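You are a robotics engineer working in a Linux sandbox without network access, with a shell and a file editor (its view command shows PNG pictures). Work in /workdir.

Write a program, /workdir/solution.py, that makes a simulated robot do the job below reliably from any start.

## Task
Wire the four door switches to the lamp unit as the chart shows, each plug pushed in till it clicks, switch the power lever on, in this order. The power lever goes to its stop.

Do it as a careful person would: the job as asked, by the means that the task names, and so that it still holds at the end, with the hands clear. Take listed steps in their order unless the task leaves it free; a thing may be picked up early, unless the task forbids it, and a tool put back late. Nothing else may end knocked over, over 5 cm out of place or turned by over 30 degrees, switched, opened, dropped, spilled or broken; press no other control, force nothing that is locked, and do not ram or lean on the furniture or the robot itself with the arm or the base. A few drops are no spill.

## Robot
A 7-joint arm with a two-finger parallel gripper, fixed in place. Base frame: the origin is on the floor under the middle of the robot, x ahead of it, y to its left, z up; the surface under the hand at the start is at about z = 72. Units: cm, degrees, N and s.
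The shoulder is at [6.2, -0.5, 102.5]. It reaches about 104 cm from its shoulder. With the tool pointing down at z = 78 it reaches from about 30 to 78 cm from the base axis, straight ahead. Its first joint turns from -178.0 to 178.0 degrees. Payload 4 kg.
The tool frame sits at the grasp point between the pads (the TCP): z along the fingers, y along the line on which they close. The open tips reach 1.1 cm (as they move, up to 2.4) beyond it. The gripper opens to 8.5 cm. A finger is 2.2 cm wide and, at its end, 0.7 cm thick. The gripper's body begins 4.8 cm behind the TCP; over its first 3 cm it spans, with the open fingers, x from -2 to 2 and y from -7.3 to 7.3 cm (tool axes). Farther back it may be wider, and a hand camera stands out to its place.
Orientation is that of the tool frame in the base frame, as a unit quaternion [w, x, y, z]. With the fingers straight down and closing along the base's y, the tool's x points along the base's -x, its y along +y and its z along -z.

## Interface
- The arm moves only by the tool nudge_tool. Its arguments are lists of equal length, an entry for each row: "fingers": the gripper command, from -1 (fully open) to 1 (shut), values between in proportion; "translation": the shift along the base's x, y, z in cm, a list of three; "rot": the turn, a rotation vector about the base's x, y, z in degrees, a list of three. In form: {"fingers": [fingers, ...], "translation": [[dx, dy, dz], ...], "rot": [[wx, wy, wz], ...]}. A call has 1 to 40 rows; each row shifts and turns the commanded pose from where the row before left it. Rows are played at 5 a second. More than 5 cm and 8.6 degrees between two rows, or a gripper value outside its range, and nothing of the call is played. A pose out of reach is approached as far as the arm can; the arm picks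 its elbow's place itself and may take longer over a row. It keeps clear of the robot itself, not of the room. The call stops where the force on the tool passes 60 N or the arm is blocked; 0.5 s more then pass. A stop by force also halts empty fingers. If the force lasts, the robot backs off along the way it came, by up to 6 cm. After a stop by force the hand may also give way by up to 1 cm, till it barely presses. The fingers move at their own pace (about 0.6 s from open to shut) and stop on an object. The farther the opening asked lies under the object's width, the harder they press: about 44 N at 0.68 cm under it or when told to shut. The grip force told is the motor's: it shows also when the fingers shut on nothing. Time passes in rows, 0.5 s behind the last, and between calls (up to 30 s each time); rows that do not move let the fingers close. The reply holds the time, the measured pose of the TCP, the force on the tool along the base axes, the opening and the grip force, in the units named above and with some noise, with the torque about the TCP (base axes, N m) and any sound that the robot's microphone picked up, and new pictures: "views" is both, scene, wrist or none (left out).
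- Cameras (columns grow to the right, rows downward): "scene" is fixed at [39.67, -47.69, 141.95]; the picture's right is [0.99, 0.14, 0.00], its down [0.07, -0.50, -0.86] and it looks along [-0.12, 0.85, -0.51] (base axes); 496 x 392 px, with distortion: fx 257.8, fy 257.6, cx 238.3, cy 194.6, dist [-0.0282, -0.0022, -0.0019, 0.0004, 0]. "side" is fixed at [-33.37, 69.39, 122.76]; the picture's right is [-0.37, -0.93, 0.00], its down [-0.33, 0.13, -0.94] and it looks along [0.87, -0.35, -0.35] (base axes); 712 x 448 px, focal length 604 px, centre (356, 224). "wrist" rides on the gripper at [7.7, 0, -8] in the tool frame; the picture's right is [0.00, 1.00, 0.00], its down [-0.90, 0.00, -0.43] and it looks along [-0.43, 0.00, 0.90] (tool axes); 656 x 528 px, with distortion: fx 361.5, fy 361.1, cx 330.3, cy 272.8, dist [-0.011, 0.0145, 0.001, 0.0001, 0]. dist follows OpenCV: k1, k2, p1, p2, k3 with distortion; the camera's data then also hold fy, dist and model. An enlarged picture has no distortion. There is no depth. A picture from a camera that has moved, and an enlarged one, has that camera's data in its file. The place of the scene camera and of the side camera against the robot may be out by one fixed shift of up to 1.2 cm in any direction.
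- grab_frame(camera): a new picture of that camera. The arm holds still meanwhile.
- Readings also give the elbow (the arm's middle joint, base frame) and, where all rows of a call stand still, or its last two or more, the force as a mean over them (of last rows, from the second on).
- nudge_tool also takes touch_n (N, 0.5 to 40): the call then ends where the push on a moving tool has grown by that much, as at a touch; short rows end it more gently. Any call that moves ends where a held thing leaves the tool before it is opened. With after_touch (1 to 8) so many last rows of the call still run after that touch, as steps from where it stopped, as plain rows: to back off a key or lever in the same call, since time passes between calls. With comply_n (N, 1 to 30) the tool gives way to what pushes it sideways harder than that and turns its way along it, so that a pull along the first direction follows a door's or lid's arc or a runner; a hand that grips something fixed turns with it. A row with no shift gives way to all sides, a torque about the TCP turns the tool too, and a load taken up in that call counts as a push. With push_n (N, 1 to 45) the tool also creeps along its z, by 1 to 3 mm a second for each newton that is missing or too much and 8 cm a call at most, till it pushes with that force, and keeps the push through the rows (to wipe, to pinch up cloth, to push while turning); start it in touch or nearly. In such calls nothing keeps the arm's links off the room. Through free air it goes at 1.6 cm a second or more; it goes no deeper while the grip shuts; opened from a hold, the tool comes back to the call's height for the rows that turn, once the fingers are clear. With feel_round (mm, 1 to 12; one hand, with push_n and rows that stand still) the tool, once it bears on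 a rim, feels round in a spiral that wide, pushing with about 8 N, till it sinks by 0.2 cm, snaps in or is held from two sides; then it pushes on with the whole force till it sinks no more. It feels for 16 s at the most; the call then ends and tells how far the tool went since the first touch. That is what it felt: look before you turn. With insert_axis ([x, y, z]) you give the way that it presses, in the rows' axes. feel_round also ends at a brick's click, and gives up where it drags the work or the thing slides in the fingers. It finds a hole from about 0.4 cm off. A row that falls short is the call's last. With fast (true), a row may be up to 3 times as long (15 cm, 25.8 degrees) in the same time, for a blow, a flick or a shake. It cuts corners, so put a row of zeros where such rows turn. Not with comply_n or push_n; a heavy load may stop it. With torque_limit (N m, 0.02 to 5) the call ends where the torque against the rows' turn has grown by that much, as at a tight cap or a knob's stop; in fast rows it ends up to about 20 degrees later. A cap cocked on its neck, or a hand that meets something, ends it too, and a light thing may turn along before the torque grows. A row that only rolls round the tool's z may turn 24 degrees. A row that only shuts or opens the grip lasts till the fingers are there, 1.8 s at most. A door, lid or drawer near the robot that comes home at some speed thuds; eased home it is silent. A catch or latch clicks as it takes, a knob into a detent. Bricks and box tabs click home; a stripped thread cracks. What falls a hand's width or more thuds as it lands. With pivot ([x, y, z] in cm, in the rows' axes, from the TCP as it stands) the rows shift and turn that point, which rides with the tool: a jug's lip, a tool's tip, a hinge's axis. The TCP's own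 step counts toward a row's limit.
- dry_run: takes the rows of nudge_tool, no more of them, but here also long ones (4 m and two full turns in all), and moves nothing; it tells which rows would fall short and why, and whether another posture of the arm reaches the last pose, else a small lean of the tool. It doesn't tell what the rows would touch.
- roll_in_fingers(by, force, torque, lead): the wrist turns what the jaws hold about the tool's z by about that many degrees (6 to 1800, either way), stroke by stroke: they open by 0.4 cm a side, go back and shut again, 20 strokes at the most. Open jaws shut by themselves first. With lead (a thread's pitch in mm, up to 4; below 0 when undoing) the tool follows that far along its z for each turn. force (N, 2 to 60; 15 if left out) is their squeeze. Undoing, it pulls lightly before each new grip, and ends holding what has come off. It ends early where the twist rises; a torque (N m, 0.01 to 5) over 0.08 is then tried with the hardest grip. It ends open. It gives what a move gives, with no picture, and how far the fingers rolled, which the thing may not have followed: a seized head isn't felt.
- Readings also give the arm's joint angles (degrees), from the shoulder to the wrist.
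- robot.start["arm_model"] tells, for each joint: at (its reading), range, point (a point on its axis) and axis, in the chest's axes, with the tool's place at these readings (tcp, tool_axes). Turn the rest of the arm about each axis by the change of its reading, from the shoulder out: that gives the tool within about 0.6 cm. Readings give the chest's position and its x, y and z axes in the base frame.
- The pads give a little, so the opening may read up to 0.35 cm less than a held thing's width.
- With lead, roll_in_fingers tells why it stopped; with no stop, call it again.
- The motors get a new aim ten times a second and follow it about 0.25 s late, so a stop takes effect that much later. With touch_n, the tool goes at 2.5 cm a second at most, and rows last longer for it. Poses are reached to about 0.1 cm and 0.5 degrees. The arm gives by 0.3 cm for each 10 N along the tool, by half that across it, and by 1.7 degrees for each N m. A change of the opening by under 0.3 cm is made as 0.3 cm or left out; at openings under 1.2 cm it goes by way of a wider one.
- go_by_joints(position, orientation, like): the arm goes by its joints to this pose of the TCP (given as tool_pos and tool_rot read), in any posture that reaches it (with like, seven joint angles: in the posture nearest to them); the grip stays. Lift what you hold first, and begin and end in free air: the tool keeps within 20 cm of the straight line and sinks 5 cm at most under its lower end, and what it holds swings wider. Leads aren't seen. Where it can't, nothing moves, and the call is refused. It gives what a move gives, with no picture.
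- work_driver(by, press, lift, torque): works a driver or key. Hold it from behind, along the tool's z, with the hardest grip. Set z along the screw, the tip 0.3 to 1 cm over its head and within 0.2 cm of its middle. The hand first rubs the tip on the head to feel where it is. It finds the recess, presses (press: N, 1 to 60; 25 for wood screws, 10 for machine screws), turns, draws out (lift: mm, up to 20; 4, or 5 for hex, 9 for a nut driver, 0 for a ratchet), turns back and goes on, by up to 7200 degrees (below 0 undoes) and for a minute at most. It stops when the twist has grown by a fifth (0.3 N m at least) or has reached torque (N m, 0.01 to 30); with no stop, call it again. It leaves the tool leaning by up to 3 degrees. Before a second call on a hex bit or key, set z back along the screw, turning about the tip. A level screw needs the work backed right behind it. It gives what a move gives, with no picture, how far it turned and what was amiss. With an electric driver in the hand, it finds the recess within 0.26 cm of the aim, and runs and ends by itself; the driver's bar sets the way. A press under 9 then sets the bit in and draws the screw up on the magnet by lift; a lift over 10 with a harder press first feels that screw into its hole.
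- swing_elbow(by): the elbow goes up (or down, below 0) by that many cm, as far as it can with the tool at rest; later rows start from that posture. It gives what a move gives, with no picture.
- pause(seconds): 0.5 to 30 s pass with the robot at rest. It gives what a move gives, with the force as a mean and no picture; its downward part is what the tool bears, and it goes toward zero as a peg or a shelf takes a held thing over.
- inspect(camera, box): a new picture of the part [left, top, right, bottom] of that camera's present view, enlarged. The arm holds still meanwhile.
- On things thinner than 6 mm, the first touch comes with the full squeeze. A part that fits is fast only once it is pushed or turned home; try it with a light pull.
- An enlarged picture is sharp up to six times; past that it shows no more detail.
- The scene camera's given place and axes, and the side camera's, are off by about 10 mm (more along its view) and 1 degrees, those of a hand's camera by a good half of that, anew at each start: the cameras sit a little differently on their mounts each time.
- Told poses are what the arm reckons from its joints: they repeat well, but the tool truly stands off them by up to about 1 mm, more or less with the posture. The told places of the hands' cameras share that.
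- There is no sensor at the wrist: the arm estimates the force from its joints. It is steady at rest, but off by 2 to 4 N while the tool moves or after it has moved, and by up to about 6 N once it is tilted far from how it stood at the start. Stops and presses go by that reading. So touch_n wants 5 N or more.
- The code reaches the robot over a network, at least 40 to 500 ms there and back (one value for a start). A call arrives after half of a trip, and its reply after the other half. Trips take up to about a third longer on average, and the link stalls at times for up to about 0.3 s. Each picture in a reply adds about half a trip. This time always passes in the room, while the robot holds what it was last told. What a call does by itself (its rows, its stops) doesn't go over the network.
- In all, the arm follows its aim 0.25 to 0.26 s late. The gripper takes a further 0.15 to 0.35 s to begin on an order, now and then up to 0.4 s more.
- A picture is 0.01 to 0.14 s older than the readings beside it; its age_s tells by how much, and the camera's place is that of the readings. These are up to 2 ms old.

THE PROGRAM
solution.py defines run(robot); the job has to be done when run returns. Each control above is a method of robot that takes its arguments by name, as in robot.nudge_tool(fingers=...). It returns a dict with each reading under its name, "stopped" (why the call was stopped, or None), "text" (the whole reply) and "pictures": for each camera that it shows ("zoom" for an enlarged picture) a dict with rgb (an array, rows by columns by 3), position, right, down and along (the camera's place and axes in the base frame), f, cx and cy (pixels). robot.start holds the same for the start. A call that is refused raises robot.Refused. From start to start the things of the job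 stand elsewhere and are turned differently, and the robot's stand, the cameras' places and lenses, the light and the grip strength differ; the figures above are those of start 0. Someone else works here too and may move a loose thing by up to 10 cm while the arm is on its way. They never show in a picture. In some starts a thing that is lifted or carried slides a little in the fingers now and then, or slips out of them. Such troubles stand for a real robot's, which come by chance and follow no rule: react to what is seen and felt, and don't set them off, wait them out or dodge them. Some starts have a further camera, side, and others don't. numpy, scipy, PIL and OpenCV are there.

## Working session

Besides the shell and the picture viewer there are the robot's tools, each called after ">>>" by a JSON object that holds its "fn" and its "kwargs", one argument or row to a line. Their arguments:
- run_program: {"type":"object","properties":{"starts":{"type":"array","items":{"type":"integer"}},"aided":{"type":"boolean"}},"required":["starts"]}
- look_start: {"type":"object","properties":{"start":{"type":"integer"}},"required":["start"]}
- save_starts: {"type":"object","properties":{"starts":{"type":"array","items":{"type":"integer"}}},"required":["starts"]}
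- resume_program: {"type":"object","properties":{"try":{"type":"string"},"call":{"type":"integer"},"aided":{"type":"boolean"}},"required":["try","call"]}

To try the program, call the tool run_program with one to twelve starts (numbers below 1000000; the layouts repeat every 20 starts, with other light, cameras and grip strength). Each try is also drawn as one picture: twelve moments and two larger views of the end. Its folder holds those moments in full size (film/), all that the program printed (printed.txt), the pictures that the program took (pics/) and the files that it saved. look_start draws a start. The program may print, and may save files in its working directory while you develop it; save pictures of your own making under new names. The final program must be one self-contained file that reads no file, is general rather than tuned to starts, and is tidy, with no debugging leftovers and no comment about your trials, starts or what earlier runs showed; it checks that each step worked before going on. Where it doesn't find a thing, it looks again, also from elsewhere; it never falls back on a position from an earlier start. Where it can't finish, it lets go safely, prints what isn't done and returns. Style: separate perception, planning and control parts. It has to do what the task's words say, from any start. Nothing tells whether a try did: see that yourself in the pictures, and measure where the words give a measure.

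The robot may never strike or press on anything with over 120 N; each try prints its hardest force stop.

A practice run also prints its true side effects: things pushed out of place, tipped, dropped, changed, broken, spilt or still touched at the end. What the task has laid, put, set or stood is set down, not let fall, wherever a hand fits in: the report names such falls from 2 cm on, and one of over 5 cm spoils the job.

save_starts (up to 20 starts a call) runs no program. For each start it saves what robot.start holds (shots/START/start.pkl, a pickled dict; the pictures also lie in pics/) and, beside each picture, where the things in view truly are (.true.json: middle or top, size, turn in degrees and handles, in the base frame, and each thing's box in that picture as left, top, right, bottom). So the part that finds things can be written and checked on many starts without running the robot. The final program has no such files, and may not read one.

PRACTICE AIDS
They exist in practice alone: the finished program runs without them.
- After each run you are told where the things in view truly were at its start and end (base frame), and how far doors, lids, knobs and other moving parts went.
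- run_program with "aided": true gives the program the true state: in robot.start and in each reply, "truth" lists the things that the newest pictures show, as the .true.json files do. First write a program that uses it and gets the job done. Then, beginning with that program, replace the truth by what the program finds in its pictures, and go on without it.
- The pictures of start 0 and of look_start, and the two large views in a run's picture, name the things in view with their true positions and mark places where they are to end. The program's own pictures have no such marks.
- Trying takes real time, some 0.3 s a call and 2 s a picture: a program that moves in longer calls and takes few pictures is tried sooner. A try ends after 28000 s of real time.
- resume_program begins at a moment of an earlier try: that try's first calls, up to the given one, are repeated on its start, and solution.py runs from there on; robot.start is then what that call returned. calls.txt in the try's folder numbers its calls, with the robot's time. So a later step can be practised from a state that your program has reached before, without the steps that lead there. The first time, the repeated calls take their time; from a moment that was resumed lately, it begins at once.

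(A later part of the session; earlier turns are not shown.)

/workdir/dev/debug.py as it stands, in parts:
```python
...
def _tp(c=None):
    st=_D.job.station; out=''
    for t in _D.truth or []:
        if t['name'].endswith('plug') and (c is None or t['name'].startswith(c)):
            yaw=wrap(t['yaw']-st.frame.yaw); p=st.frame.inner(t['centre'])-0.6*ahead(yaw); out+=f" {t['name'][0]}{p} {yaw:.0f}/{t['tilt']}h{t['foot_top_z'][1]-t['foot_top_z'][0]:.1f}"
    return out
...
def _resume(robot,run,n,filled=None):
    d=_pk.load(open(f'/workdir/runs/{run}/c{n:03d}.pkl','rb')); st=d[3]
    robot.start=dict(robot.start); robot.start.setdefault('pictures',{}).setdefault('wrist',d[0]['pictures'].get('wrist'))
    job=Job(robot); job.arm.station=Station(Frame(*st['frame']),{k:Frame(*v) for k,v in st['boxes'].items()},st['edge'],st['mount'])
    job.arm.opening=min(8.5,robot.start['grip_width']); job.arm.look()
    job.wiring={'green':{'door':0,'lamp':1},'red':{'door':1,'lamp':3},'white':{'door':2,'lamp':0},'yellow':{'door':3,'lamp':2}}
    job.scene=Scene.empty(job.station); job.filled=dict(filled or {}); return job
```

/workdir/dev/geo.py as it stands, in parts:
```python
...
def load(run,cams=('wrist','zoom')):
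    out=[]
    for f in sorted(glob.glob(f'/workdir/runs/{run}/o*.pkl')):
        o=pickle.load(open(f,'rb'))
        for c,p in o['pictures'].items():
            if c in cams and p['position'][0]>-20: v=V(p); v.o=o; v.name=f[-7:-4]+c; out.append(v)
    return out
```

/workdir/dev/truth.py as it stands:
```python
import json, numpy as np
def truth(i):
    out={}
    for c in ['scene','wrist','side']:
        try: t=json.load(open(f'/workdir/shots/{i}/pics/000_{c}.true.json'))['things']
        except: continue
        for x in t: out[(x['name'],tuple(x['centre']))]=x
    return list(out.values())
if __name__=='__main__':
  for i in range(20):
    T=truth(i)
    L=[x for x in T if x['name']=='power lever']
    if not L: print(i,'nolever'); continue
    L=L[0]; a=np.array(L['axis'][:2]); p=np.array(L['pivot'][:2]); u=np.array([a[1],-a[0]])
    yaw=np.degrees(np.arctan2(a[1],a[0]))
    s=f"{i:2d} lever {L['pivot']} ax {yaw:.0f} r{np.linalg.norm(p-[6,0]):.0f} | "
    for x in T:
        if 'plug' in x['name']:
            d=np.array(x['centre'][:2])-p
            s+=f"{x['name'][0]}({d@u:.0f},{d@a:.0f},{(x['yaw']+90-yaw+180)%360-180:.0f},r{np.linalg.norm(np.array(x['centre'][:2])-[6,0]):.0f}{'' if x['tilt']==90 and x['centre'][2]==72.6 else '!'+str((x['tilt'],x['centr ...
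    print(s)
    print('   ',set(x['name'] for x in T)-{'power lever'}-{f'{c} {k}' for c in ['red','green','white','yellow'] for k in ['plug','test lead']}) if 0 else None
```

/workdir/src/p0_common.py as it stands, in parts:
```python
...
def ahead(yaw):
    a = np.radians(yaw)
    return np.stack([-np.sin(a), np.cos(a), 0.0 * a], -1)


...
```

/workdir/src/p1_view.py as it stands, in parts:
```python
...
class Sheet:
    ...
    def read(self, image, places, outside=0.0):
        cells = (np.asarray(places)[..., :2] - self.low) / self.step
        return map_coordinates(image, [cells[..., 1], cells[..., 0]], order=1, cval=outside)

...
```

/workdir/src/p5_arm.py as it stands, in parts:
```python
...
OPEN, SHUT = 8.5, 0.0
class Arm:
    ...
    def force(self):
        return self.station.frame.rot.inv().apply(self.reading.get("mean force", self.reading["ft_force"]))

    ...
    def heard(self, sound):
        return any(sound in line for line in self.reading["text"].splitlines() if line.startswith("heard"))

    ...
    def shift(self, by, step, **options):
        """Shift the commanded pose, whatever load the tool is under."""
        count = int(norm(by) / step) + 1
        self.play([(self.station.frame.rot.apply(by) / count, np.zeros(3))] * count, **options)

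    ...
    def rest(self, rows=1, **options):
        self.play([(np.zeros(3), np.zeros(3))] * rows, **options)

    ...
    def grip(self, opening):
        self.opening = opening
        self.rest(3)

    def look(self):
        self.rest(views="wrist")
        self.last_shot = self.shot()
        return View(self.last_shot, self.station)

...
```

```bash
cd /workdir; cat dev/build.sh; echo ---; cat dev/debug.py; echo ---; cat dev/summ.py; echo ---; cat dev/e2.py dev/var.json; echo ---; cat dev/replay.py; echo ---; cat dev/pics.py; echo; cat dev/lib.py; echo ---; cut -c1-220 runs/016_start21/log.txt | head -70; ls runs/016_start21 runs/016_start21/film
```

```text
#!/bin/bash
cd /workdir; cat src/p*.py > solution.py; [ "$1" = final ] || cat dev/debug.py >> solution.py; [ -f "dev/$1.py" ] && cat dev/$1.py >> solution.py; python3 -c "import ast;ast.parse(open('solution.py').read())"; wc -l solution.py
---


# ---------------- development logging ----------------
import pickle as _pk, time as _time, traceback as _tb
np.set_printoptions(suppress=True,precision=2,linewidth=200)
_KNOWN=('t:','tool_pos','tool_rot','ft_force','moment','grip_w','grasp_f','joint angles','elbow','joints allow','chest','mean force','stops so')
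class _D: n=0; job=None; truth=None; log=None
def _L(*a): print(*a,file=_D.log,flush=True)
def _tp(c=None):
    st=_D.job.station; out=''
    for t in _D.truth or []:
        if t['name'].endswith('plug') and (c is None or t['name'].startswith(c)):
            yaw=wrap(t['yaw']-st.frame.yaw); p=st.frame.inner(t['centre'])-0.6*ahead(yaw); out+=f" {t['name'][0]}{p} {yaw:.0f}/{t['tilt']}h{t['foot_top_z'][1]-t['foot_top_z'][0]:.1f}"
    return out
def _ST(st): return st and dict(frame=(st.frame.origin,st.frame.yaw),boxes={k:(b.origin,b.yaw) for k,b in st.boxes.items()},edge=st.edge,mount=st.mount)
class _Rec:
    def __init__(s,r): s.r=r; s.start=r.start; s.Refused=r.Refused
    def __getattr__(s,name):
        f=getattr(s.r,name)
        def call(**kw):
            try: o=f(**kw)
            except s.Refused as e: _L('  REFUSED',name,e); raise
            if name!='dry_run': _D.n+=1
            if o.get('truth'): _D.truth=o['truth']
            arm=_D.job.arm
            if o.get('pictures'): _pk.dump((o,arm.reading['text'],{k:v for k,v in arm.reading.items() if k!='pictures'},_ST(arm.station)),open(f'c{_D.n:03d}.pkl','wb'))
            extra=[l[:60].replace('the force on the tool changed by as much as','TOUCH') for l in o['text'].split('\n') if not l.startswith(_KNOWN)] if name!='inspect' else ''
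            opt={k:v for k,v in kw.items() if k in('touch_n','push_n','feel_round','views')}
            if 'tool_pos' in o and arm.station:
                old=arm.reading; arm.reading=o; p=arm.pose; F=arm.force; arm.reading=old
                _L(f"  {_D.n} t{o['t']} {name[:5]}{len(kw.get('fingers',[]))} {p.pos} y{p.yaw:.0f} p{p.pitch:.1f} r{p.roll:.0f} F{np.round(F).astype(int)} w{o['grip_width']} g{o['grasp_force']:.0f} q{' '.join(str(round(q)) for q in o['joint angles'])}",opt or '',extra or '')
            else: _L('  ',_D.n,name,extra)
            return o
        return call
def _short(x):
    if isinstance(x,Plug): return f'Plug({x.pos} y{x.yaw:.0f} p{x.pitch:.1f} m{x.match:.2f})'
    if isinstance(x,Pose): return f'Pose({x.pos} y{x.yaw:.0f} p{x.pitch:.0f})'
    if isinstance(x,Grasp): return f'Grasp({_short(x.pose)} o{x.opening})'
    if isinstance(x,Hold): return f'Hold({x.offset} p{x.pitch:.1f})'
    if isinstance(x,Room): return x.colour
    if isinstance(x,Drag): return f'Drag({x.point} y{x.yaw:.0f} by {x.pull})'
    if isinstance(x,(list,tuple)): return '['+', '.join(map(_short,x[:4]))+']'
    if isinstance(x,np.ndarray): return str(x) if x.size<5 else f'arr{x.shape}'
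    if isinstance(x,(float,np.floating)): return f'{x:.2f}'
    if isinstance(x,(str,int,bool,type(None),np.bool_)): return str(x)
    return ''
def _trace(owner,name,before=False):
    f=owner[name] if isinstance(owner,dict) else getattr(owner,name)
    def g(*a,**k):
        if before: _L('>',name,*[_short(x) for x in a])
        r=f(*a,**k); c=next((getattr(x,'colour',x) for x in a if isinstance(x,Room) or isinstance(x,str) and x in COLOURS),None)
        _L('=',name,_short(r),('| true'+_tp(c)) if c and _D.truth else ''); return r
    if isinstance(owner,dict): owner[name]=g
    else: setattr(owner,name,g)
for _n in ('search','checked_hold','find_hole','lower_onto','pick','nose_is_held','press_from_behind','check_sockets'): _trace(Job,_n)
for _n in ('plug_in','drag','put_down','lay_out','carry'): _trace(Job,_n,True)
for _n in ('plan_grasp','plan_drag','refine_plug','between_fingers','locate_cord','calibrate','seated_depth','lever_lean','nose_sag'): _trace(globals(),_n)
_trace(Arm,'push')
_prep=Arm.prepare
def _p(s,path):
    r=_prep(s,path)
    if not r: _L('! NOPOSTURE')
    return r
Arm.prepare=_p
_init=Job.__init__
def _i(s,r): _D.job=s; _init(s,r)
Job.__init__=_i
_run=run
def run(robot):
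    _D.log=open('log.txt','w'); t=_time.time()
    try: _run(_Rec(robot))
    except Exception: _L(_tb.format_exc()); raise
    finally: print('real',round(_time.time()-t),'cpu',round(_time.process_time()))

def _resume(robot,run,n,filled=None):
    d=_pk.load(open(f'/workdir/runs/{run}/c{n:03d}.pkl','rb')); st=d[3]
    robot.start=dict(robot.start); robot.start.setdefault('pictures',{}).setdefault('wrist',d[0]['pictures'].get('wrist'))
    job=Job(robot); job.arm.station=Station(Frame(*st['frame']),{k:Frame(*v) for k,v in st['boxes'].items()},st['edge'],st['mount'])
    job.arm.opening=min(8.5,robot.start['grip_width']); job.arm.look()
    job.wiring={'green':{'door':0,'lamp':1},'red':{'door':1,'lamp':3},'white':{'door':2,'lamp':0},'yellow':{'door':3,'lamp':2}}
    job.scene=Scene.empty(job.station); job.filled=dict(filled or {}); return job
---
import sys,re
# compact summary: the traced calls only, one short line each; stops and sounds appended
for run in sys.argv[1:]:
    print('#####',run); line=''; n=t=''; probes=0
    for l in open(f'/workdir/runs/{run}/log.txt'):
        l=l.rstrip()
        m=re.match(r"  (\d+) t([\d.]+)",l)
        if m:
            n,t=m[1],m[2]; probes+="'touch_n': 11" in l
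            for k,s in (('pop','POP'),('out of reach','REACH'),('thud','THUD'),('passed 60','F60'),('blocked','BLOCK'),('left the','LEFT')):
                if k in l: line+=f' {s}@{n}'
            if 'go_by' in l: line+=f' J@{n}'
            continue
        if l.startswith('Traceback') or l.startswith('  File') or 'Error' in l: print(l); continue
        if not l or l[0] not in '>=!': continue
        l=re.sub(r'\| true.*','',l); l=re.sub(r'\s+',' ',l); l=re.sub(r'(\d\.\d)\d',r'\1',l).replace('[ ','[').replace(' ]',']')
        w=l.split()
        if l[0]=='!' : line+=' '+l
        elif w[1] in('search',): print(line); line=f'{n} t{float(t):.0f} '+' '.join(w[1:]).replace('Plug','').replace(' p0.0','').replace(' 0.6]',']')
        elif l[0]=='>' and w[1] in('plug_in',): line+=' '+w[2]+' IN'+''.join(re.findall(r'\[(door|lamp), (\d)\]',l)[0])
        elif l[0]=='>' and w[1] in('drag',): line+=' '+' '.join(w[2:])
        elif l[0]=='>' and w[1] in('lay_out','put_down'): line+=f' {w[1]}@{n}'
        elif l[0]=='=' and w[2:] and w[2] in('None','False') and w[1] not in('lay_out','put_down','drag','between_fingers','check_sockets'): line+=f' {w[1]}:NO@{n}'
        elif l[0]=='=' and w[1]=='plug_in': line+=' OK'
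        elif l[0]=='=' and w[1] in('check_sockets','press_from_behind','nose_is_held') or w[1:3]==['between_fingers','True']: line+=f' {w[1]}@{n}'
        elif w[1]=='nose_sag' and abs(float(w[2]))>=.2: line+=' sag'+w[2]
        if w[1]=='find_hole' and probes>1: line+=f' probes{probes}'
        probes=0
    print(line)
---
import json as _js
def _run(robot):
    V=_js.load(open('/workdir/dev/var.json'))
    W={'green':{'door':0,'lamp':1},'red':{'door':1,'lamp':3},'white':{'door':2,'lamp':0},'yellow':{'door':3,'lamp':2}}
    c=V['colour']; filled={p:k for k in V['done'] for p in W[k].items()}
    job=_resume(robot,V['run'],V['n'],filled); arm=job.arm
    job.last_seen[c]=vec(*V['at']); job.overview(vec(V['at'][0]*1.2,0)); plugs=job.search(c); room=job.room(c)
    plug,place=choose_plug(plugs,job.open_places(c),job.station,True)
    if V.get('push'):
        global carry_route
        old=carry_route
        def carry_route(room,hold,plug,goal,goal_yaw):
            stops=way_round(room.station,plug.pos,goal,True); k=int(np.argmin(stops[:,1])); out=np.sign(stops[k][0]+11)
            route=[hold.pose_for(stops[0]+V['z']*UP,plug.yaw)]
            for i in range(1,k+1): route.append(hold.pose_for(stops[i]+V['z']*UP,-out*V['push'] if i==k else out*15))
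            return route+old(room,hold,replace(plug,pos=stops[k],yaw=route[-1].yaw),goal,goal_yaw)
    job.plug_in(room,plug,place,plan_grasp(room,plug,place))
    job.overview(vec(V['at'][0]*.8,-6)); print(_tp(c))
{"run":"015_start21","n":180,"colour":"green","done":["white","red","yellow"],"at":[10,18]}
---
from lib import *
from kin import station
import re
def state(run,n,k=1):
    """scene as it was after picture n with the last k overview pictures as current views; filled from the log"""
    st=station(run,n); sc=Scene.empty(st); ns=[]; filled={}; place=None
    for l in open(f'/workdir/runs/{run}/log.txt'):
        m=re.match(r"  (\d+) t.* p(\S+) r.* w(\S+) g.*wrist",l)
        m0=re.match(r"\s+(\d+) ",l)
        if m0 and int(m0[1])>n: break
        if m and float(m[3])>8 and abs(float(m[2])+10)<1.5: ns.append(int(m[1]))
        m=re.match(r"> plug_in\s+(\w+).*\[(door|lamp), (\d)\]",l)
        if m: place=(m[2],int(m[3])); c=m[1]
        if l.startswith('= plug_in True'): filled[place]=c
    V=lambda i:View(shot(pickle.load(open(f'/workdir/runs/{run}/c{i:03d}.pkl','rb'))[0]),st)
    for i in ns[:4]:
        v=V(i); f=clutter_seen(v,sc.sheet); sc.seen=f if sc.seen is None else np.fmin(sc.seen,f)
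    sc.clutter=np.nan_to_num(sc.seen).astype(np.float32); sc=sc.renewed()
    for i in ns[-k:]: sc.add(V(i))
    return st,sc,filled
def crop(im,sc,x0,x1,y0,y1,scale):
    a=((np.array([x0,y0])-sc.sheet.low)/sc.sheet.step*scale).astype(int); b=((np.array([x1,y1])-sc.sheet.low)/sc.sheet.step*scale).astype(int); H=im.shape[0]
    return im[max(H-b[1],0):H-max(a[1],0),max(a[0],0):b[0]]
if __name__=='__main__':
    ims=[]
    for spec in sys.argv[1:]:
        run,n,c=spec.split(':'); st,sc,filled=state(run,int(n),2); room=Room(st,sc,filled,c)
        own=[p for p in filled if filled[p]==c]; plugs=sc.plugs[c][:2-len(own)]; plug=next((p for p in plugs if plan_grasp(room,p,('door',0)) is None),plugs[0])
        partner=next((p for p in plugs if p is not plug),None); anchor=st.socket(*own[0])-3.7*ahead(0) if own else None
        cord=trace_cord(sc.cord(c),sc.sheet,plug.along(-BOOT_END),plug.yaw+180); d=plan_drag(room,plug,cord,partner,anchor,[])
        print(spec,plug.pos,plug.yaw,len(cord),d)
        ex=[(cord,(0,0,0))]+([(np.array([d.point,d.point+d.pull]),(255,0,255))] if d else [])
        x=np.clip(plug.pos[0],-28,5); ims.append(crop(topview(sc,ex,2),sc,x-20,x+20,-21,21,2)[:540,:530])
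    ims=[cv2.resize(i,(530,540)) for i in ims]
    while len(ims)%3 and len(ims)>3: ims.append(ims[0]*0)
    cv2.imwrite('/tmp/a.png',np.vstack([np.hstack(ims[k:k+3]) for k in range(0,len(ims),3)]))
---
import pickle,cv2,numpy as np,sys
run=sys.argv[1]; ns=[int(a) for a in sys.argv[2:]]; ims=[]
for n in ns:
    o=pickle.load(open(f'/workdir/runs/{run}/c{n:03d}.pkl','rb'))[0]; p=o['pictures']; im=cv2.resize((p.get('wrist') or p.get('zoom'))['rgb'][...,::-1].copy(),(492,396),interpolation=cv2.INTER_AREA)
    cv2.putText(im,str(n),(5,20),0,.7,(0,0,255),2); ims.append(im)
k=3 if len(ims)>4 else 2
while len(ims)%k: ims.append(ims[0]*0)
cv2.imwrite('/tmp/a.png',np.vstack([np.hstack(ims[i:i+k]) for i in range(0,len(ims),k)]))

import glob,pickle,sys,types,numpy as np
np.set_printoptions(suppress=True,precision=2,linewidth=200)
S=types.ModuleType('S'); sys.modules['S']=S
for f in sorted(glob.glob('/workdir/src/p*.py')): exec(compile(open(f).read(),f,'exec'),S.__dict__)
globals().update({k:v for k,v in S.__dict__.items() if not k.startswith('__')})
def shot(o,cam='wrist',pose=None):
    p=pose or o; q=p['tool_rot']
    return Shot(o['pictures'][cam],np.array(p['tool_pos']),Rot.from_quat([q[1],q[2],q[3],q[0]]),p['grip_width'])
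def O(run,n): return pickle.load(open(f'/workdir/runs/{run}/o{n:02d}.pkl','rb'))
OLD=(21,22,23,24,25,26,27,28,29,33,39)
def tplugs(T,st,c=None):
    out=[]
    for t in T:
        if t['name'].endswith('plug') and (c is None or t['name'].startswith(c)):
            yaw=wrap(t['yaw']-st.frame.yaw); p=st.frame.inner(t['centre'])-0.6*ahead(yaw); out.append((t['name'].split()[0],p,yaw,t))
    return out
def overlay(view,colour,plug,per=36):
    P=Patch(view,colour,plug.pos,per); z=P.zoom
    sh=np.float32([[z,0,-z*P.corner[0]],[0,z,-z*P.corner[1]]]); im=cv2.warpAffine(view.rgb[...,::-1],sh,(P.side,P.side)).copy()
    L=P.drawn(plug); e=(cv2.dilate(L,np.ones((2,2),np.uint8))!=cv2.erode(L,np.ones((2,2),np.uint8))); o=im.copy(); o[e]=(255,0,255)
    m=np.dstack([P.black,P.tinted,1-P.visible])*255
    return np.hstack([o,m.astype(np.uint8)])
def topview(sc,extra=None,scale=1):
    sh=sc.sheet; im=np.dstack([mosaic(sc.views,sh,lambda v:v.sample(v.rgb[...,c].astype(np.float32),sh.points+.3*UP)) for c in (2,1,0)]).astype(np.uint8).copy()
    e=cv2.morphologyEx((sc.clutter>.5).astype(np.uint8),cv2.MORPH_GRADIENT,np.ones((2,2),np.uint8))>0; im[e]=(255,0,255)
    im=cv2.resize(im,None,fx=scale,fy=scale)
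    px=lambda p:((np.asarray(p)[...,:2]-sh.low)/sh.step*scale).round().astype(np.int32)
    for c,ps in sc.plugs.items():
        for p in ps: cv2.arrowedLine(im,tuple(map(int,px(p.along(-1.3)))),tuple(map(int,px(p.along(4.)))),(0,0,0),1,tipLength=.3)
    for pts,col in extra or []: cv2.polylines(im,[px(pts)],False,col,1)
    return im[::-1].copy()
---
  1 t513.9 nudge1 [12.33  8.18 23.54] y0 p-9.9 r0 F[0 1 1] w8.48 g0 q9 62 -75 54 56 105 163 {'views': 'wrist'} 
  2 t516.1 nudge4 [12.05 -2.88 23.48] y0 p-9.9 r0 F[-1  0  0] w8.48 g0 q-7 56 -82 82 50 97 153  
  3 t517.2 nudge1 [12.05 -2.86 23.48] y0 p-10.0 r0 F[-1  0  0] w8.48 g0 q-7 56 -82 82 50 97 153 {'views': 'wrist'} 
  4 t520.7 nudge4 [12.44  8.22 23.53] y-0 p-10.1 r-0 F[ 1 -2  0] w8.48 g0 q10 62 -74 54 56 105 164  
  5 t521.9 nudge1 [12.44  8.22 23.53] y-0 p-10.0 r-0 F[ 1 -1  0] w8.48 g0 q10 62 -74 54 56 104 164 {'views': 'wrist'} 
= search [Plug([12.61 18.44  0.65] y-12 p0.0 m0.94), Plug([ 8.11 19.34  0.65] y-12 p0.0 m0.91)] | true g[ 7.95 19.27  0.51] -11/90h1.3 g[12.48 18.42  0.51] -11/90h1.3
= plan_grasp Grasp(Pose([ 7.98 18.72  2.65] y-12 p5) o3.0) | true g[ 7.95 19.27  0.51] -11/90h1.3 g[12.48 18.42  0.51] -11/90h1.3
> plug_in  green Plug([ 8.11 19.34  0.65] y-12 p0.0 m0.91) [lamp, 1] Grasp(Pose([ 7.98 18.72  2.65] y-12 p5) o3.0)
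  6 t525.4 nudge1 [12.44  8.22 23.53] y-0 p-10.0 r-0 F[ 1 -1  0] w8.48 g0 q10 62 -74 54 56 104 164  
  7 t527.9 nudge7 [ -0.93 -10.58  36.01] y-0 p0.0 r-0 F[ 0  1 -2] w8.48 g0 q-12 36 -99 92 36 94 138  
  8 t543.7 go_by0 [ -0.93 -10.5   35.99] y-0 p-0.1 r-0 F[ 0 -1  0] w8.48 g0 q-14 30 -92 92 -150 -89 -34  
  9 t546.9 nudge11 [ 8.06 18.72 14.95] y-12 p5.1 r-0 F[ 1 -1  1] w3.01 g0 q16 64 -60 58 -125 -78 -31  
  10 t548.1 nudge1 [ 8.04 18.71 14.99] y-12 p5.2 r-0 F[ 1 -1  0] w3.01 g0 q16 64 -60 58 -125 -78 -31 {'views': 'wrist'} 
= refine_plug Plug([ 8.07 19.28  0.65] y-10 p0.0 m0.98) | true g[ 7.95 19.27  0.51] -11/90h1.3 g[12.48 18.42  0.51] -11/90h1.3
= between_fingers False | true g[ 7.95 19.27  0.51] -11/90h1.3 g[12.48 18.42  0.51] -11/90h1.3
  11 t550.1 nudge3 [ 7.99 18.68  8.63] y-11 p4.7 r0 F[ 0 -1  1] w3.01 g0 q16 68 -60 61 -122 -72 -33  
  12 t552.8 nudge5 [ 7.95 18.69  4.29] y-10 p5.4 r0 F[-1 -1  2] w3.01 g0 q15 71 -58 63 -120 -68 -34 {'touch_n': 12} 
  13 t555.2 nudge7 [ 7.9  18.65  2.73] y-10 p5.0 r-0 F[ 0 -1  2] w3.01 g0 q16 73 -57 63 -119 -67 -35 {'touch_n': 7} 
= lower_onto 0.07 
  14 t557.4 nudge3 [ 7.92 18.66  2.75] y-10 p5.0 r-0 F[ 0 -1  2] w1.6 g28 q16 73 -57 63 -119 -67 -35  
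= pick Hold([-0.46 -0.    2.14] p5.0) | true g[ 8.02 19.2   0.61] -11/90h1.3 g[12.48 18.42  0.51] -11/90h1.3
> carry  [Pose([ 7.93 18.66  5.6 ] y-10 p5), Pose([ 9.7  17.55  5.6 ] y65 p5), Pose([10.82 16.25  5.6 ] y79 p5), Pose([11.89 14.79  5.6 ] y79 p5)]
  15 t574.5 nudge40 [ 16.84 -12.5    5.56] y108 p4.7 r-0 F[ 0  2 -2] w1.6 g28 q-29 70 -79 114 -109 -71 73 {'touch_n': 14} 
  16 t586.0 nudge30 [-2.03 -9.08 10.07] y-0 p5.0 r-0 F[2 0 0] w1.6 g28 q4 46 -66 123 -117 -49 -63 {'touch_n': 14} 
= carry True 
   17 inspect 
= nose_sag 0.12 | true g[-1.99 -8.45  7.61] -0/97h1.8 g[14.34  9.37  0.61] -30/89h1.3
= checked_hold Hold([-0.46 -0.    2.14] p5.0) | true g[-1.99 -8.45  7.61] -0/97h1.8 g[14.34  9.37  0.61] -30/89h1.3
  18 t591.5 nudge11 [-2.02 -4.15  6.25] y0 p4.9 r-0 F[ 0 -1  2] w1.6 g28 q9 53 -60 116 -113 -49 -62 {'touch_n': 14} 
  19 t592.7 nudge1 [-2.03 -3.71  6.27] y0 p4.8 r-0 F[ 0 -3  1] w1.6 g28 q9 53 -60 115 -113 -50 -62  
  20 t593.9 nudge1 [-2.01 -3.62  6.37] y0 p5.0 r0 F[ 0 -3  0] w1.6 g28 q9 53 -60 114 -113 -50 -62  
  21 t595.1 nudge1 [-2.   -3.61  6.25] y0 p4.8 r-0 F[-1 -2  0] w1.6 g28 q9 53 -60 115 -113 -50 -62  
  22 t599.0 nudge19 [-2.07 -2.76  6.33] y0 p4.6 r0 F[-2 -1 -1] w1.6 g28 q9 54 -60 113 -114 -50 -60 {'touch_n': 11} ['stopped in row 15: the force on the tool changed by as much ']
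= find_hole True 
  23 t604.1 nudge27 [-2.07 -1.95  6.15] y0 p1.9 r-0 F[ 0 -1  0] w1.6 g28 q10 56 -60 108 -118 -54 -56 {'touch_n': 36} ['stopped in row 20: the force on the tool changed by as much ']
= push False 
  24 t606.2 nudge7 [-2.05 -1.95  6.16] y0 p1.7 r0 F[ 1 -1  1] w1.6 g27 q10 56 -60 108 -118 -54 -55 {'touch_n': 6} ['stopped in row 6: the force on the tool changed by as much a']
  25 t607.3 nudge1 [-2.08 -1.98  6.14] y-0 p2.2 r0 F[ 0 -1  0] w1.6 g28 q10 56 -60 108 -118 -54 -56  
= nose_is_held True 
  26 t609.1 nudge3 [-2.08 -1.98  6.14] y-0 p2.2 r-0 F[ 1 -1  1] w2.8 g0 q10 55 -60 108 -118 -54 -56  
  27 t611.1 nudge5 [-2.02 -1.97 14.98] y-0 p2.2 r-0 F[ 0 -1 -1] w2.8 g0 q6 48 -68 104 -128 -63 -48  
  28 t613.1 nudge2 [-2.   -5.05 14.93] y0 p4.9 r0 F[-1  0  0] w2.48 g0 q2 44 -70 112 -127 -57 -52  
  29 t614.5 nudge2 [-2.03 -5.09 11.85] y0 p5.2 r0 F[0 0 2] w2.48 g0 q5 46 -66 115 -122 -53 -56  
  30 t617.2 nudge5 [-2.03 -5.03  7.37] y0 p5.2 r0 F[ 0 -1  1] w2.48 g0 q8 50 -60 117 -115 -48 -62 {'touch_n': 12} 
  31 t619.6 nudge7 [-2.   -4.98  5.87] y0 p4.8 r0 F[ 0 -1  3] w2.48 g0 q9 52 -58 117 -113 -47 -63 {'touch_n': 7} 
= lower_onto 0.06 
  32 t621.6 nudge3 [-1.99 -4.98  5.87] y-0 p4.8 r0 F[ 0 -1  3] w0.99 g0 q9 52 -58 117 -113 -47 -63  
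  33 t624.3 nudge11 [-1.98 -4.47  5.81] y-1 p4.4 r0 F[ 1 -2  1] w0.99 g0 q10 52 -58 116 -114 -48 -62 {'touch_n': 8} ['stopped in row 8: the force on the tool changed by as much a']
  34 t628.8 nudge31 [-1.91 -4.37  5.62] y0 p2.0 r-0 F[ 0 -4  2] w0.99 g0 q10 54 -58 113 -117 -50 -59 {'touch_n': 38} ['stopped in row 18: the force on the tool changed by as much ']
= push False 
  35 t630.4 nudge3 [-1.9  -4.66  5.51] y0 p2.3 r-0 F[0 0 1] w0.99 g0 q10 53 -58 114 -116 -50 -59  
  36 t632.5 nudge3 [-1.9  -4.66  5.52] y0 p2.3 r-0 F[0 0 1] w2.59 g0 q10 53 -58 114 -116 -50 -59  
  37 t634.4 nudge5 [-1.87 -4.65 15.07] y0 p2.3 r-0 F[ 1  0 -1] w2.59 g0 q4 45 -68 109 -129 -60 -49  
= press_from_behind False 
= plug_in False | true g[-2.06 -1.88  4.01] -0/93h1.5 g[14.41  9.29  0.51] -30/90h1.3
  38 t636.4 nudge5 [ 7.94 -8.82 23.51] y0 p-9.9 r0 F[0 2 0] w8.51 g0 q-10 44 -76 96 -141 -84 -28  
  39 t637.6 nudge1 [ 7.92 -8.82 23.5 ] y0 p-9.9 r0 F[ 0  2 -1] w8.51 g0 q-10 44 -76 96 -141 -84 -28 {'views': 'wrist'} 
runs/016_start21:
c001.pkl
c003.pkl
c005.pkl
c010.pkl
c017.pkl
c039.pkl
calls.txt
film
film.png
log.txt
pics
printed.txt
solution.py

runs/016_start21/film:
00_0s.png
01_27s.png
02_55s.png
03_80s.png
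04_106s.png
05_154s.png
06_199s.png
07_256s.png
08_327s.png
09_417s.png
10_528s.png
11_638s.png
```

```bash
cd /workdir; python3 dev/pics.py 016_start21 5 10 17 39; cat runs/016_start21/printed.txt | cut -c1-400; grep -n -i "pop\|heard" runs/016_start21/log.txt runs/016_start21/calls.txt | cut -c1-200 | head; tail -5 runs/016_start21/calls.txt | cut -c1-200
```

```text
 g[-2.06 -1.88  4.01] -0/93h1.5 g[14.41  9.29  0.51] -30/90h1.3
real 74 cpu 7
215 630.4 s nudge_tool
216 632.5 s nudge_tool
217 634.4 s nudge_tool
218 636.4 s nudge_tool
219 637.6 s nudge_tool
```

View /tmp/a.png

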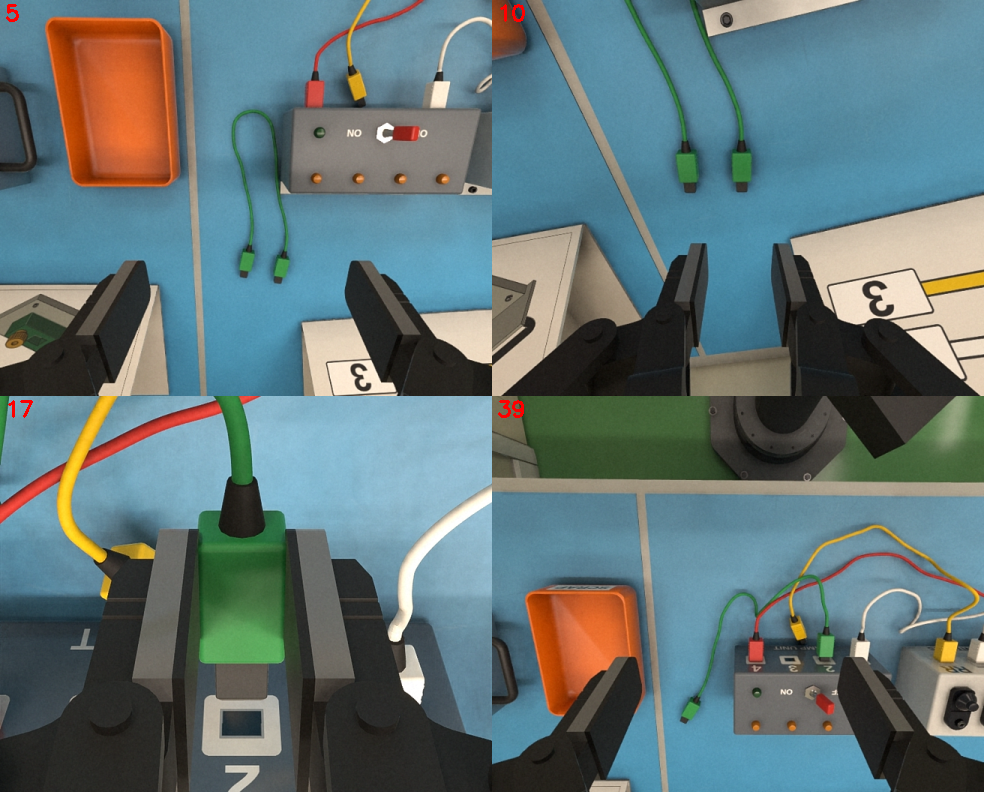

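```bash
cd /workdir; python3 dev/pics.py 015_start21 180; cp /tmp/a.png /tmp/b.png; grep -n "snap\|pop" runs/015_start21/log.txt | cut -c1-150; sed -n '/^  16[0-9] /,/^  181 /p' runs/015_start21/log.txt | cut -c1-170 | tail -32
```

```text
110:  56 t165.3 nudge27 [-20.07  -1.95   6.38] y0 p7.7 r-0 F[ 1 -6  1] w1.6 g28 q42 50 -46 106 59 45 104 {'touch_n': 36} ['heard: snap', 'stopped in r
140:  72 t214.1 nudge27 [-6.09 -1.73  6.22] y0 p7.4 r-0 F[-1 -4  2] w1.6 g28 q22 46 -45 113 59 38 120 {'touch_n': 36} ['heard: snap', 'stopped in row 
188:  99 t300.1 nudge27 [ 5.94 -2.21  6.4 ] y-0 p16.6 r1 F[ 1 -3  0] w1.6 g28 q-12 72 -82 122 94 67 112 {'touch_n': 36} ['heard: snap', 'stopped in ro
222:  119 t356.1 nudge27 [-24.11  -1.79   6.39] y-0 p5.7 r-0 F[  6 -31   9] w1.6 g28 q36 72 -79 99 80 76 92 {'touch_n': 36} ['heard: snap']
256:  139 t424.8 nudge27 [-16.08  -1.78   6.33] y-0 p5.6 r0 F[  4 -33   9] w1.6 g28 q24 76 -84 106 83 80 96 {'touch_n': 36} ['heard: snap']
312:  173 t524.3 nudge27 [ 1.93 -1.82  6.26] y-0 p5.5 r0 F[ 1 -2  0] w1.6 g28 q-2 78 -89 111 85 82 116 {'touch_n': 36} ['heard: snap', 'stopped in row
358:  198 t623.8 nudge27 [-2.07 -1.55  6.11] y0 p2.6 r-0 F[-1 -2  0] w1.6 g28 q8 60 -66 108 -112 -59 -59 {'touch_n': 36} ['heard: snap', 'stopped in r
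486:  280 t841.0 nudge27 [-28.1   -1.59   6.47] y-0 p6.0 r-0 F[ 1 -2 -1] w1.6 g28 q47 59 -58 95 -116 -59 -82 {'touch_n': 36} ['heard: snap', 'stopped 
= lower_onto 0.01 
  165 t484.2 nudge3 [-32.08  -5.35   2.76] y29 p9.6 r0 F[ 1 -1  1] w1.6 g28 q44 79 -80 103 91 75 107  
= pick Hold([-0.45 -0.    2.21] p9.6) | true y[-32.46  -4.61   0.61] 29/91h1.4 y[-16.06  -1.3    4.11] -0/92h1.5
> carry  [Pose([-32.08  -5.36   6.06] y29 p10), Pose([-32.06  -6.55   6.96] y-46 p10), Pose([-31.28  -7.49   7.86] y-78 p10), Pose([-30.28  -8.83   8.76] y-78 p10)]
  166 t498.9 nudge40 [-11.1   -9.94  10.15] y-23 p9.7 r0 F[-2 -1  0] w1.6 g28 q18 68 -90 124 80 82 60 {'touch_n': 14} 
  167 t505.8 nudge14 [ 1.82 -9.33 10.14] y-1 p9.7 r0 F[-1  0  0] w1.6 g28 q-8 74 -96 128 83 82 104 {'touch_n': 14} 
= carry True 
   168 inspect 
= nose_sag -0.09 | true y[ 1.75 -8.53  8.01] -1/91h1.3 y[-16.06  -1.3    4.11] -0/91h1.4
= checked_hold Hold([-0.45 -0.    2.21] p9.6) | true y[ 1.75 -8.53  8.01] -1/91h1.3 y[-16.06  -1.3    4.11] -0/91h1.4
  169 t511.6 nudge11 [ 2.03 -4.36  6.29] y0 p9.7 r-0 F[1 0 2] w1.6 g28 q-5 79 -90 120 90 81 110 {'touch_n': 14} 
  170 t512.8 nudge1 [ 2.06 -3.8   6.33] y-0 p9.7 r-0 F[ 0 -2  1] w1.6 g28 q-5 79 -90 119 90 81 110  
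  171 t513.9 nudge1 [ 2.03 -3.81  6.33] y-0 p9.7 r0 F[ 0 -1  1] w1.6 g28 q-5 79 -90 119 89 81 110  
  172 t518.0 nudge19 [ 1.94 -2.62  6.28] y0 p9.4 r0 F[-1 -3  0] w1.6 g28 q-4 79 -90 117 89 81 112 {'touch_n': 11} ['stopped in row 15: the force on the tool changed by as
= find_hole True 
  173 t524.3 nudge27 [ 1.93 -1.82  6.26] y-0 p5.5 r0 F[ 1 -2  0] w1.6 g28 q-2 78 -89 111 85 82 116 {'touch_n': 36} ['heard: snap', 'stopped in row 26: the force on the to
= push True 
  174 t526.3 nudge3 [ 1.93 -1.82  6.26] y-0 p5.5 r0 F[ 1 -2  0] w2.8 g0 q-2 78 -89 111 85 82 116  
  175 t528.4 nudge5 [ 1.87 -1.71 15.06] y-0 p5.6 r0 F[ 1 -1 -1] w2.8 g0 q-3 70 -97 107 74 87 120  
= plug_in True | true y[ 1.9  -1.31  4.11] -0/90h1.4 y[-16.06  -1.3    4.11] -0/91h1.4
  176 t529.8 nudge1 [ 1.87 -1.71 14.99] y-0 p5.6 r0 F[ 1 -1 -1] w2.8 g0 q-3 70 -96 107 74 87 120  
  177 t532.1 nudge6 [ -0.85 -10.61  35.99] y-0 p0.1 r0 F[1 0 0] w2.8 g0 q-8 46 -109 93 44 102 128  
  REFUSED go_by_joints it found no way there; nothing moved
  REFUSED go_by_joints it found no way there; nothing moved
  REFUSED go_by_joints it found no way there; nothing moved
  178 t535.3 go_by0 [ -0.91 -10.55  36.  ] y-0 p-0.1 r-0 F[-1  1  0] w2.8 g0 q-12 36 -99 92 36 94 138  
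  179 t537.9 nudge8 [12.35  8.18 23.51] y0 p-9.8 r-0 F[ 0 -1 -1] w8.51 g0 q9 62 -75 55 56 104 163  
  180 t539.1 nudge1 [12.37  8.17 23.54] y0 p-9.6 r-0 F[ 0 -1 -1] w8.51 g0 q9 62 -75 55 56 104 163 {'views': 'wrist'} 
= search [Plug([12.61 18.44  0.65] y-12 p0.0 m0.92), Plug([ 7.96 19.34  0.65] y-8 p0.0 m0.92)] | true g[ 7.95 19.27  0.51] -11/90h1.3 g[12.48 18.42  0.51] -11/90h1.3
= plan_grasp Grasp(Pose([ 7.88 18.72  2.65] y-8 p5) o3.0) | true g[ 7.95 19.27  0.51] -11/90h1.3 g[12.48 18.42  0.51] -11/90h1.3
> plug_in  green Plug([ 7.96 19.34  0.65] y-8 p0.0 m0.92) [lamp, 1] Grasp(Pose([ 7.88 18.72  2.65] y-8 p5) o3.0)
  181 t542.1 nudge1 [12.37  8.17 23.54] y0 p-9.6 r-0 F[ 0 -1 -1] w8.51 g0 q9 62 -75 55 56 104 163  
```

View /tmp/b.png

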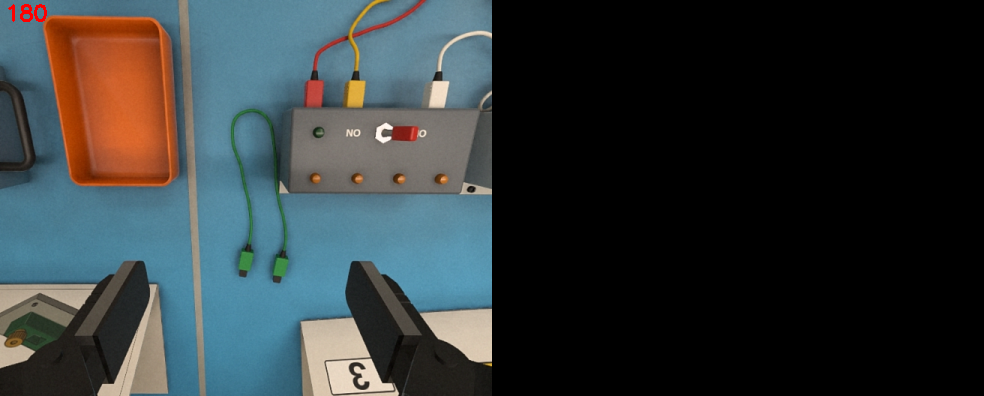

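```bash
cd /workdir; cat > dev/e3.py <<'EOF'
import json as _js
def _run(robot):
    V=_js.load(open('/workdir/dev/var.json'))
    job=_resume(robot,V['run'],V['n'],{}); arm=job.arm; arm.opening=SHUT; arm.rest(1)
    def show(tag):
        F=arm.force; p=arm.pose; snap=arm.heard('snap'); arm.look(); print(tag,p.pos,'p%.1f'%p.pitch,np.round(F),'SNAP' if snap else '',_tp('green')[:40])
    exec(open('/workdir/dev/exp.py').read())
EOF
cat > dev/exp.py <<'EOF'
show('start')
for i in range(9):
    arm.shift(0.3*ahead(0),0.15); arm.rest(2); show(i)
    if abs(arm.force[1])>44: break
EOF
echo '{"run":"016_start21","n":10}' > dev/var.json; dev/build.sh e3; sed -n 200,205p runs/016_start21/calls.txt
```

```text
1874 solution.py
200 593.9 s nudge_tool
201 595.1 s nudge_tool
202 599.0 s nudge_tool
203 604.1 s nudge_tool
204 606.2 s nudge_tool
205 607.3 s nudge_tool
```

>>> {"fn": "resume_program", "kwargs": {
  "try": "016_start21",
  "call": 202,
  "aided": true
}}

```text
start 21: the program ran to its end; ended at 645 s after 30 calls; force stops 0; side effects: green lead a is still touched; picture: runs/017_start21/film.png
truly, at the start (base frame, cm): green test lead middle [52.1, 29.7, 72.2]; green plug middle [58.7, 40.1, 72.6], turned -56.0 degrees; green plug middle [61.3, 36.3, 72.6], turned -56.0 degrees; red test lead middle [16.5, 39.1, 72.2]; red plug middle [9.2, 48.6, 72.6], turned 27.0 degrees; red plug middle [13.3, 50.7, 72.6], turned 27.0 degrees; white test lead middle [32.2, 28.3, 72.2]; white plug middle [36.5, 17.2, 72.6], turned -170.0 degrees; white plug middle [32.0, 16.4, 72.6], turned -170.0 degrees; yellow test lead middle [16.0, 63.5, 72.2]; yellow plug middle [25.3, 71.3, 72.6], turned -69.0 degrees; yellow plug middle [27.0, 67.0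, 72.6], turned -69.0 degrees; power lever middle [40.0, 33.9, 81.1], turned to -22.0 degrees (shut -22.0, open 22.0)
truly, at the end (base frame, cm): green test lead middle [40.6, 25.0, 74.0]; green plug middle [37.0, 32.7, 76.2], turned -45.0 degrees; green plug middle [56.2, 28.6, 72.6], turned -75.0 degrees; red test lead middle [26.6, 32.2, 73.9]; red plug middle [21.4, 48.3, 76.1], turned -45.0 degrees; red plug middle [42.6, 27.1, 76.2], turned -45.0 degrees; white test lead middle [25.4, 38.0, 74.5]; white plug middle [24.3, 45.5, 76.2], turned -45.0 degrees; white plug middle [34.2, 35.6, 76.2], turned -45.0 degrees; yellow test lead middle [25.8, 30.3, 74.5]; yellow plug middle [37.7, 29.9, 73.2], turned -152.0 degrees; yellow plug middle [27.1, 42.6, 76.2], turned -45.0 degrees; power lever middle [40.0, 33.9, 81.1], turned to -22.0 degrees (shut -22.0, open 22.0); scrap tray middle [57.3, 13.4, 74.0], turned -45.0 degrees; wiring chart middle [52.3, 69.2, 85.3], turned -40.0 degrees; round mirror knob middle [1.8, 56.2, 72.8], turned -45.0 degrees
truly, parts that move: power lever turns from -22 (shut) to 22 (open) degrees: -22 at the start, -22 to -22 on the way, -22 at the end
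start [-2.09 -2.25  6.25] p4.8 [-2. -1.  1.]   g[-2.06 -1.74  4.11] -0/91h1.4 g[14.12 
0 [-2.07 -2.25  6.27] p4.6 [-2. -6.  3.]   g[-2.06 -1.74  4.11] -0/90h1.4 g[14.12 
1 [-2.07 -2.22  6.28] p4.0 [ -2. -11.   4.]   g[-2.06 -1.74  4.11] -0/90h1.4 g[14.12 
2 [-2.05 -2.17  6.3 ] p3.9 [ -2. -14.   5.]   g[-2.06 -1.74  4.11] -0/90h1.4 g[14.12 
3 [-2.07 -1.72  6.28] p4.0 [ -2. -16.   4.]   g[-2.06 -1.31  4.11] -0/90h1.4 g[14.12 
4 [-2.07 -1.71  6.29] p3.7 [ -2. -21.   6.]   g[-2.06 -1.31  4.11] -0/90h1.4 g[14.12 
5 [-2.07 -1.69  6.29] p3.3 [ -2. -26.   8.]   g[-2.06 -1.31  4.11] -0/90h1.4 g[14.12 
6 [-2.07 -1.65  6.26] p3.0 [ -2. -30.   9.]   g[-2.06 -1.31  4.11] -0/90h1.3 g[14.12 
7 [-2.07 -1.52  6.21] p2.6 [ -2. -32.   9.]   g[-2.06 -1.31  4.11] -0/91h1.3 g[14.12 
8 [-2.09 -1.31  6.15] p2.4 [ -2. -33.   7.]   g[-2.06 -1.31  4.11] -0/91h1.3 g[14.12 
real 30 cpu 1
```

```bash
cd /workdir; sed -i "s/job.arm.opening=min(8.5,robot.start\['grip_width'\])/job.arm.opening=0 if robot.start['grasp_force']>5 else min(8.5,robot.start['grip_width'])/" dev/debug.py
cat > dev/exp.py <<'EOF'
show('start')
arm.shift(0.8*ahead(0),0.15); arm.rest(2); show('in')
arm.shift(0.8*ahead(0),0.15); arm.rest(2); show('in')
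arm.shift(-1.6*ahead(0),0.15); arm.rest(2); show('back')
arm.grip(1.75); show('relaxed'); arm.grip(SHUT); show('regrip')
for i in range(4):
    arm.shift(0.5*ahead(0),0.15); arm.rest(2); show(i)
    if abs(arm.force[1])>44: break
EOF
dev/build.sh e3
```

```text
1874 solution.py
```

>>> {"fn": "resume_program", "kwargs": {
  "try": "016_start21",
  "call": 203,
  "aided": true
}}

```text
start 21: the program ran to its end; ended at 651 s after 28 calls; force stops 0; side effects: green lead a is still touched; picture: runs/018_start21/film.png
truly, at the start (base frame, cm): green test lead middle [52.1, 29.7, 72.2]; green plug middle [58.7, 40.1, 72.6], turned -56.0 degrees; green plug middle [61.3, 36.3, 72.6], turned -56.0 degrees; red test lead middle [16.5, 39.1, 72.2]; red plug middle [9.2, 48.6, 72.6], turned 27.0 degrees; red plug middle [13.3, 50.7, 72.6], turned 27.0 degrees; white test lead middle [32.2, 28.3, 72.2]; white plug middle [36.5, 17.2, 72.6], turned -170.0 degrees; white plug middle [32.0, 16.4, 72.6], turned -170.0 degrees; yellow test lead middle [16.0, 63.5, 72.2]; yellow plug middle [25.3, 71.3, 72.6], turned -69.0 degrees; yellow plug middle [27.0, 67.0, 72.6], turned -69.0 degrees; power lever middle [40.0, 33.9, 81.1], turned to -22.0 degrees (shut -22.0, open 22.0)
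truly, at the end (base frame, cm): green test lead middle [40.6, 25.0, 74.0]; green plug middle [37.0, 32.7, 76.2], turned -45.0 degrees; green plug middle [56.2, 28.6, 72.6], turned -75.0 degrees; red test lead middle [26.6, 32.2, 73.9]; red plug middle [21.4, 48.3, 76.1], turned -45.0 degrees; red plug middle [42.6, 27.1, 76.2], turned -45.0 degrees; white test lead middle [25.4, 38.0, 74.5]; white plug middle [24.3, 45.5, 76.2], turned -45.0 degrees; white plug middle [34.2, 35.6, 76.2], turned -45.0 degrees; yellow test lead middle [25.8, 30.3, 74.5]; yellow plug middle [37.7, 29.9, 73.2], turned -152.0 degrees; yellow plug middle [27.1, 42.6, 76.2], turned -45.0 degrees; power lever middle [40.0, 33.9, 81.1], turned to -22.0 degrees (shut -22.0, open 22.0); scrap tray middle [57.3, 13.4, 74.0], turned -45.0 degrees; wiring chart middle [52.3, 69.2, 85.3], turned -40.0 degrees; round mirror knob middle [1.8, 56.2, 72.8], turned -45.0 degrees
truly, parts that move: power lever turns from -22 (shut) to 22 (open) degrees: -22 at the start, -22 to -22 on the way, -22 at the end
start [-2.11 -1.71  6.28] p2.4 [-1. -4.  2.]   g[-2.06 -1.31  4.11] -0/90h1.4 g[14.12 
in [-2.12 -1.69  6.3 ] p1.7 [ -0. -18.   8.]   g[-2.06 -1.31  4.11] -0/90h1.4 g[14.12 
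in [-2.08 -1.65  6.3 ] p0.7 [  0. -30.  12.]   g[-2.06 -1.31  4.11] -0/90h1.4 g[14.12 
back [-2.07 -1.73  6.25] p2.4 [-0. -2.  1.]   g[-2.06 -1.31  4.11] -0/91h1.4 g[14.12 
relaxed [-2.07 -1.72  6.24] p2.4 [-0. -2.  2.]   g[-2.06 -1.31  4.11] -0/91h1.4 g[14.12 
regrip [-2.08 -1.72  6.24] p2.2 [-0. -2.  2.]   g[-2.06 -1.31  4.11] -0/91h1.4 g[14.12 
0 [-2.08 -1.69  6.26] p1.7 [  0. -11.   5.]   g[-2.06 -1.31  4.11] -0/91h1.4 g[14.12 
1 [-2.09 -1.64  6.28] p1.0 [  1. -20.   7.]   g[-2.06 -1.31  4.11] -0/90h1.3 g[14.12 
2 [-2.09 -1.62  6.29] p0.5 [  1. -29.  10.]   g[-2.06 -1.31  4.11] -0/90h1.4 g[14.12 
3 [-2.08 -1.54  6.25] p-0.1 [  1. -36.  12.]   g[-2.06 -1.31  4.11] -0/90h1.3 g[14.12 
real 27 cpu 1
```

```bash
cd /workdir/dev; cat lay.py; python3 lay.py; ls -la /tmp/*.png | tail -5
```

```text
import sys; sys.path.insert(0,'/workdir/dev')
from truth import *; import cv2
ims=[]; s=4.6
for i in range(20):
    T=truth(i); L=[x for x in T if x['name']=='power lever'][0]; a=np.array(L['axis'][:2]); p=np.array(L['pivot'][:2])-2.33*a; u=np.array([a[1],-a[0]])
    B=lambda c:np.array([(np.array(c[:2])-p)@u,(np.array(c[:2])-p)@a]); px=lambda q:(int((q[0]+52)*s),int((30-q[1])*s))
    im=np.full((int(52*s),int(84*s),3),(200,160,100),np.uint8)
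    for x0 in(0,-22): cv2.rectangle(im,px((x0-8.4,0)),px((x0+8.4,8)),(90,90,90),-1)
    cv2.line(im,px((-60,-18.5)),px((40,-18.5)),(0,0,0))
    C=dict(w=(255,255,255),r=(0,0,220),y=(0,220,255),g=(0,130,0))
    for x in T:
        if x['name'].endswith('plug'):
            c=B(x['centre']); d=np.array([-np.sin(np.radians(x['yaw'])),np.cos(np.radians(x['yaw']))]); d=np.array([d@u,d@a])
            cv2.line(im,px(c-1.5*d),px(c+.5*d),C[x['name'][0]],6); cv2.line(im,px(c),px(c+2.5*d),(0,0,0),2); cv2.line(im,px(c),px(c-19*d),C[x['name'][0]],1)
        elif 'tray' in x['name']: cv2.circle(im,px(B(x['centre'])),int(6*s),(0,100,255),1)
    cv2.putText(im,str(i),(3,14),0,.5,(0,0,0),1); im[:1]=0; im[:,:1]=0; ims.append(im)
cv2.imwrite('/tmp/a.png',np.vstack([np.hstack(ims[k:k+4]) for k in range(0,20,4)]))
-rw-r--r-- 1 agent agent 114584 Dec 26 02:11 /tmp/a.png
-rw-r--r-- 1 agent agent 289760 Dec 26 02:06 /tmp/b.png
```

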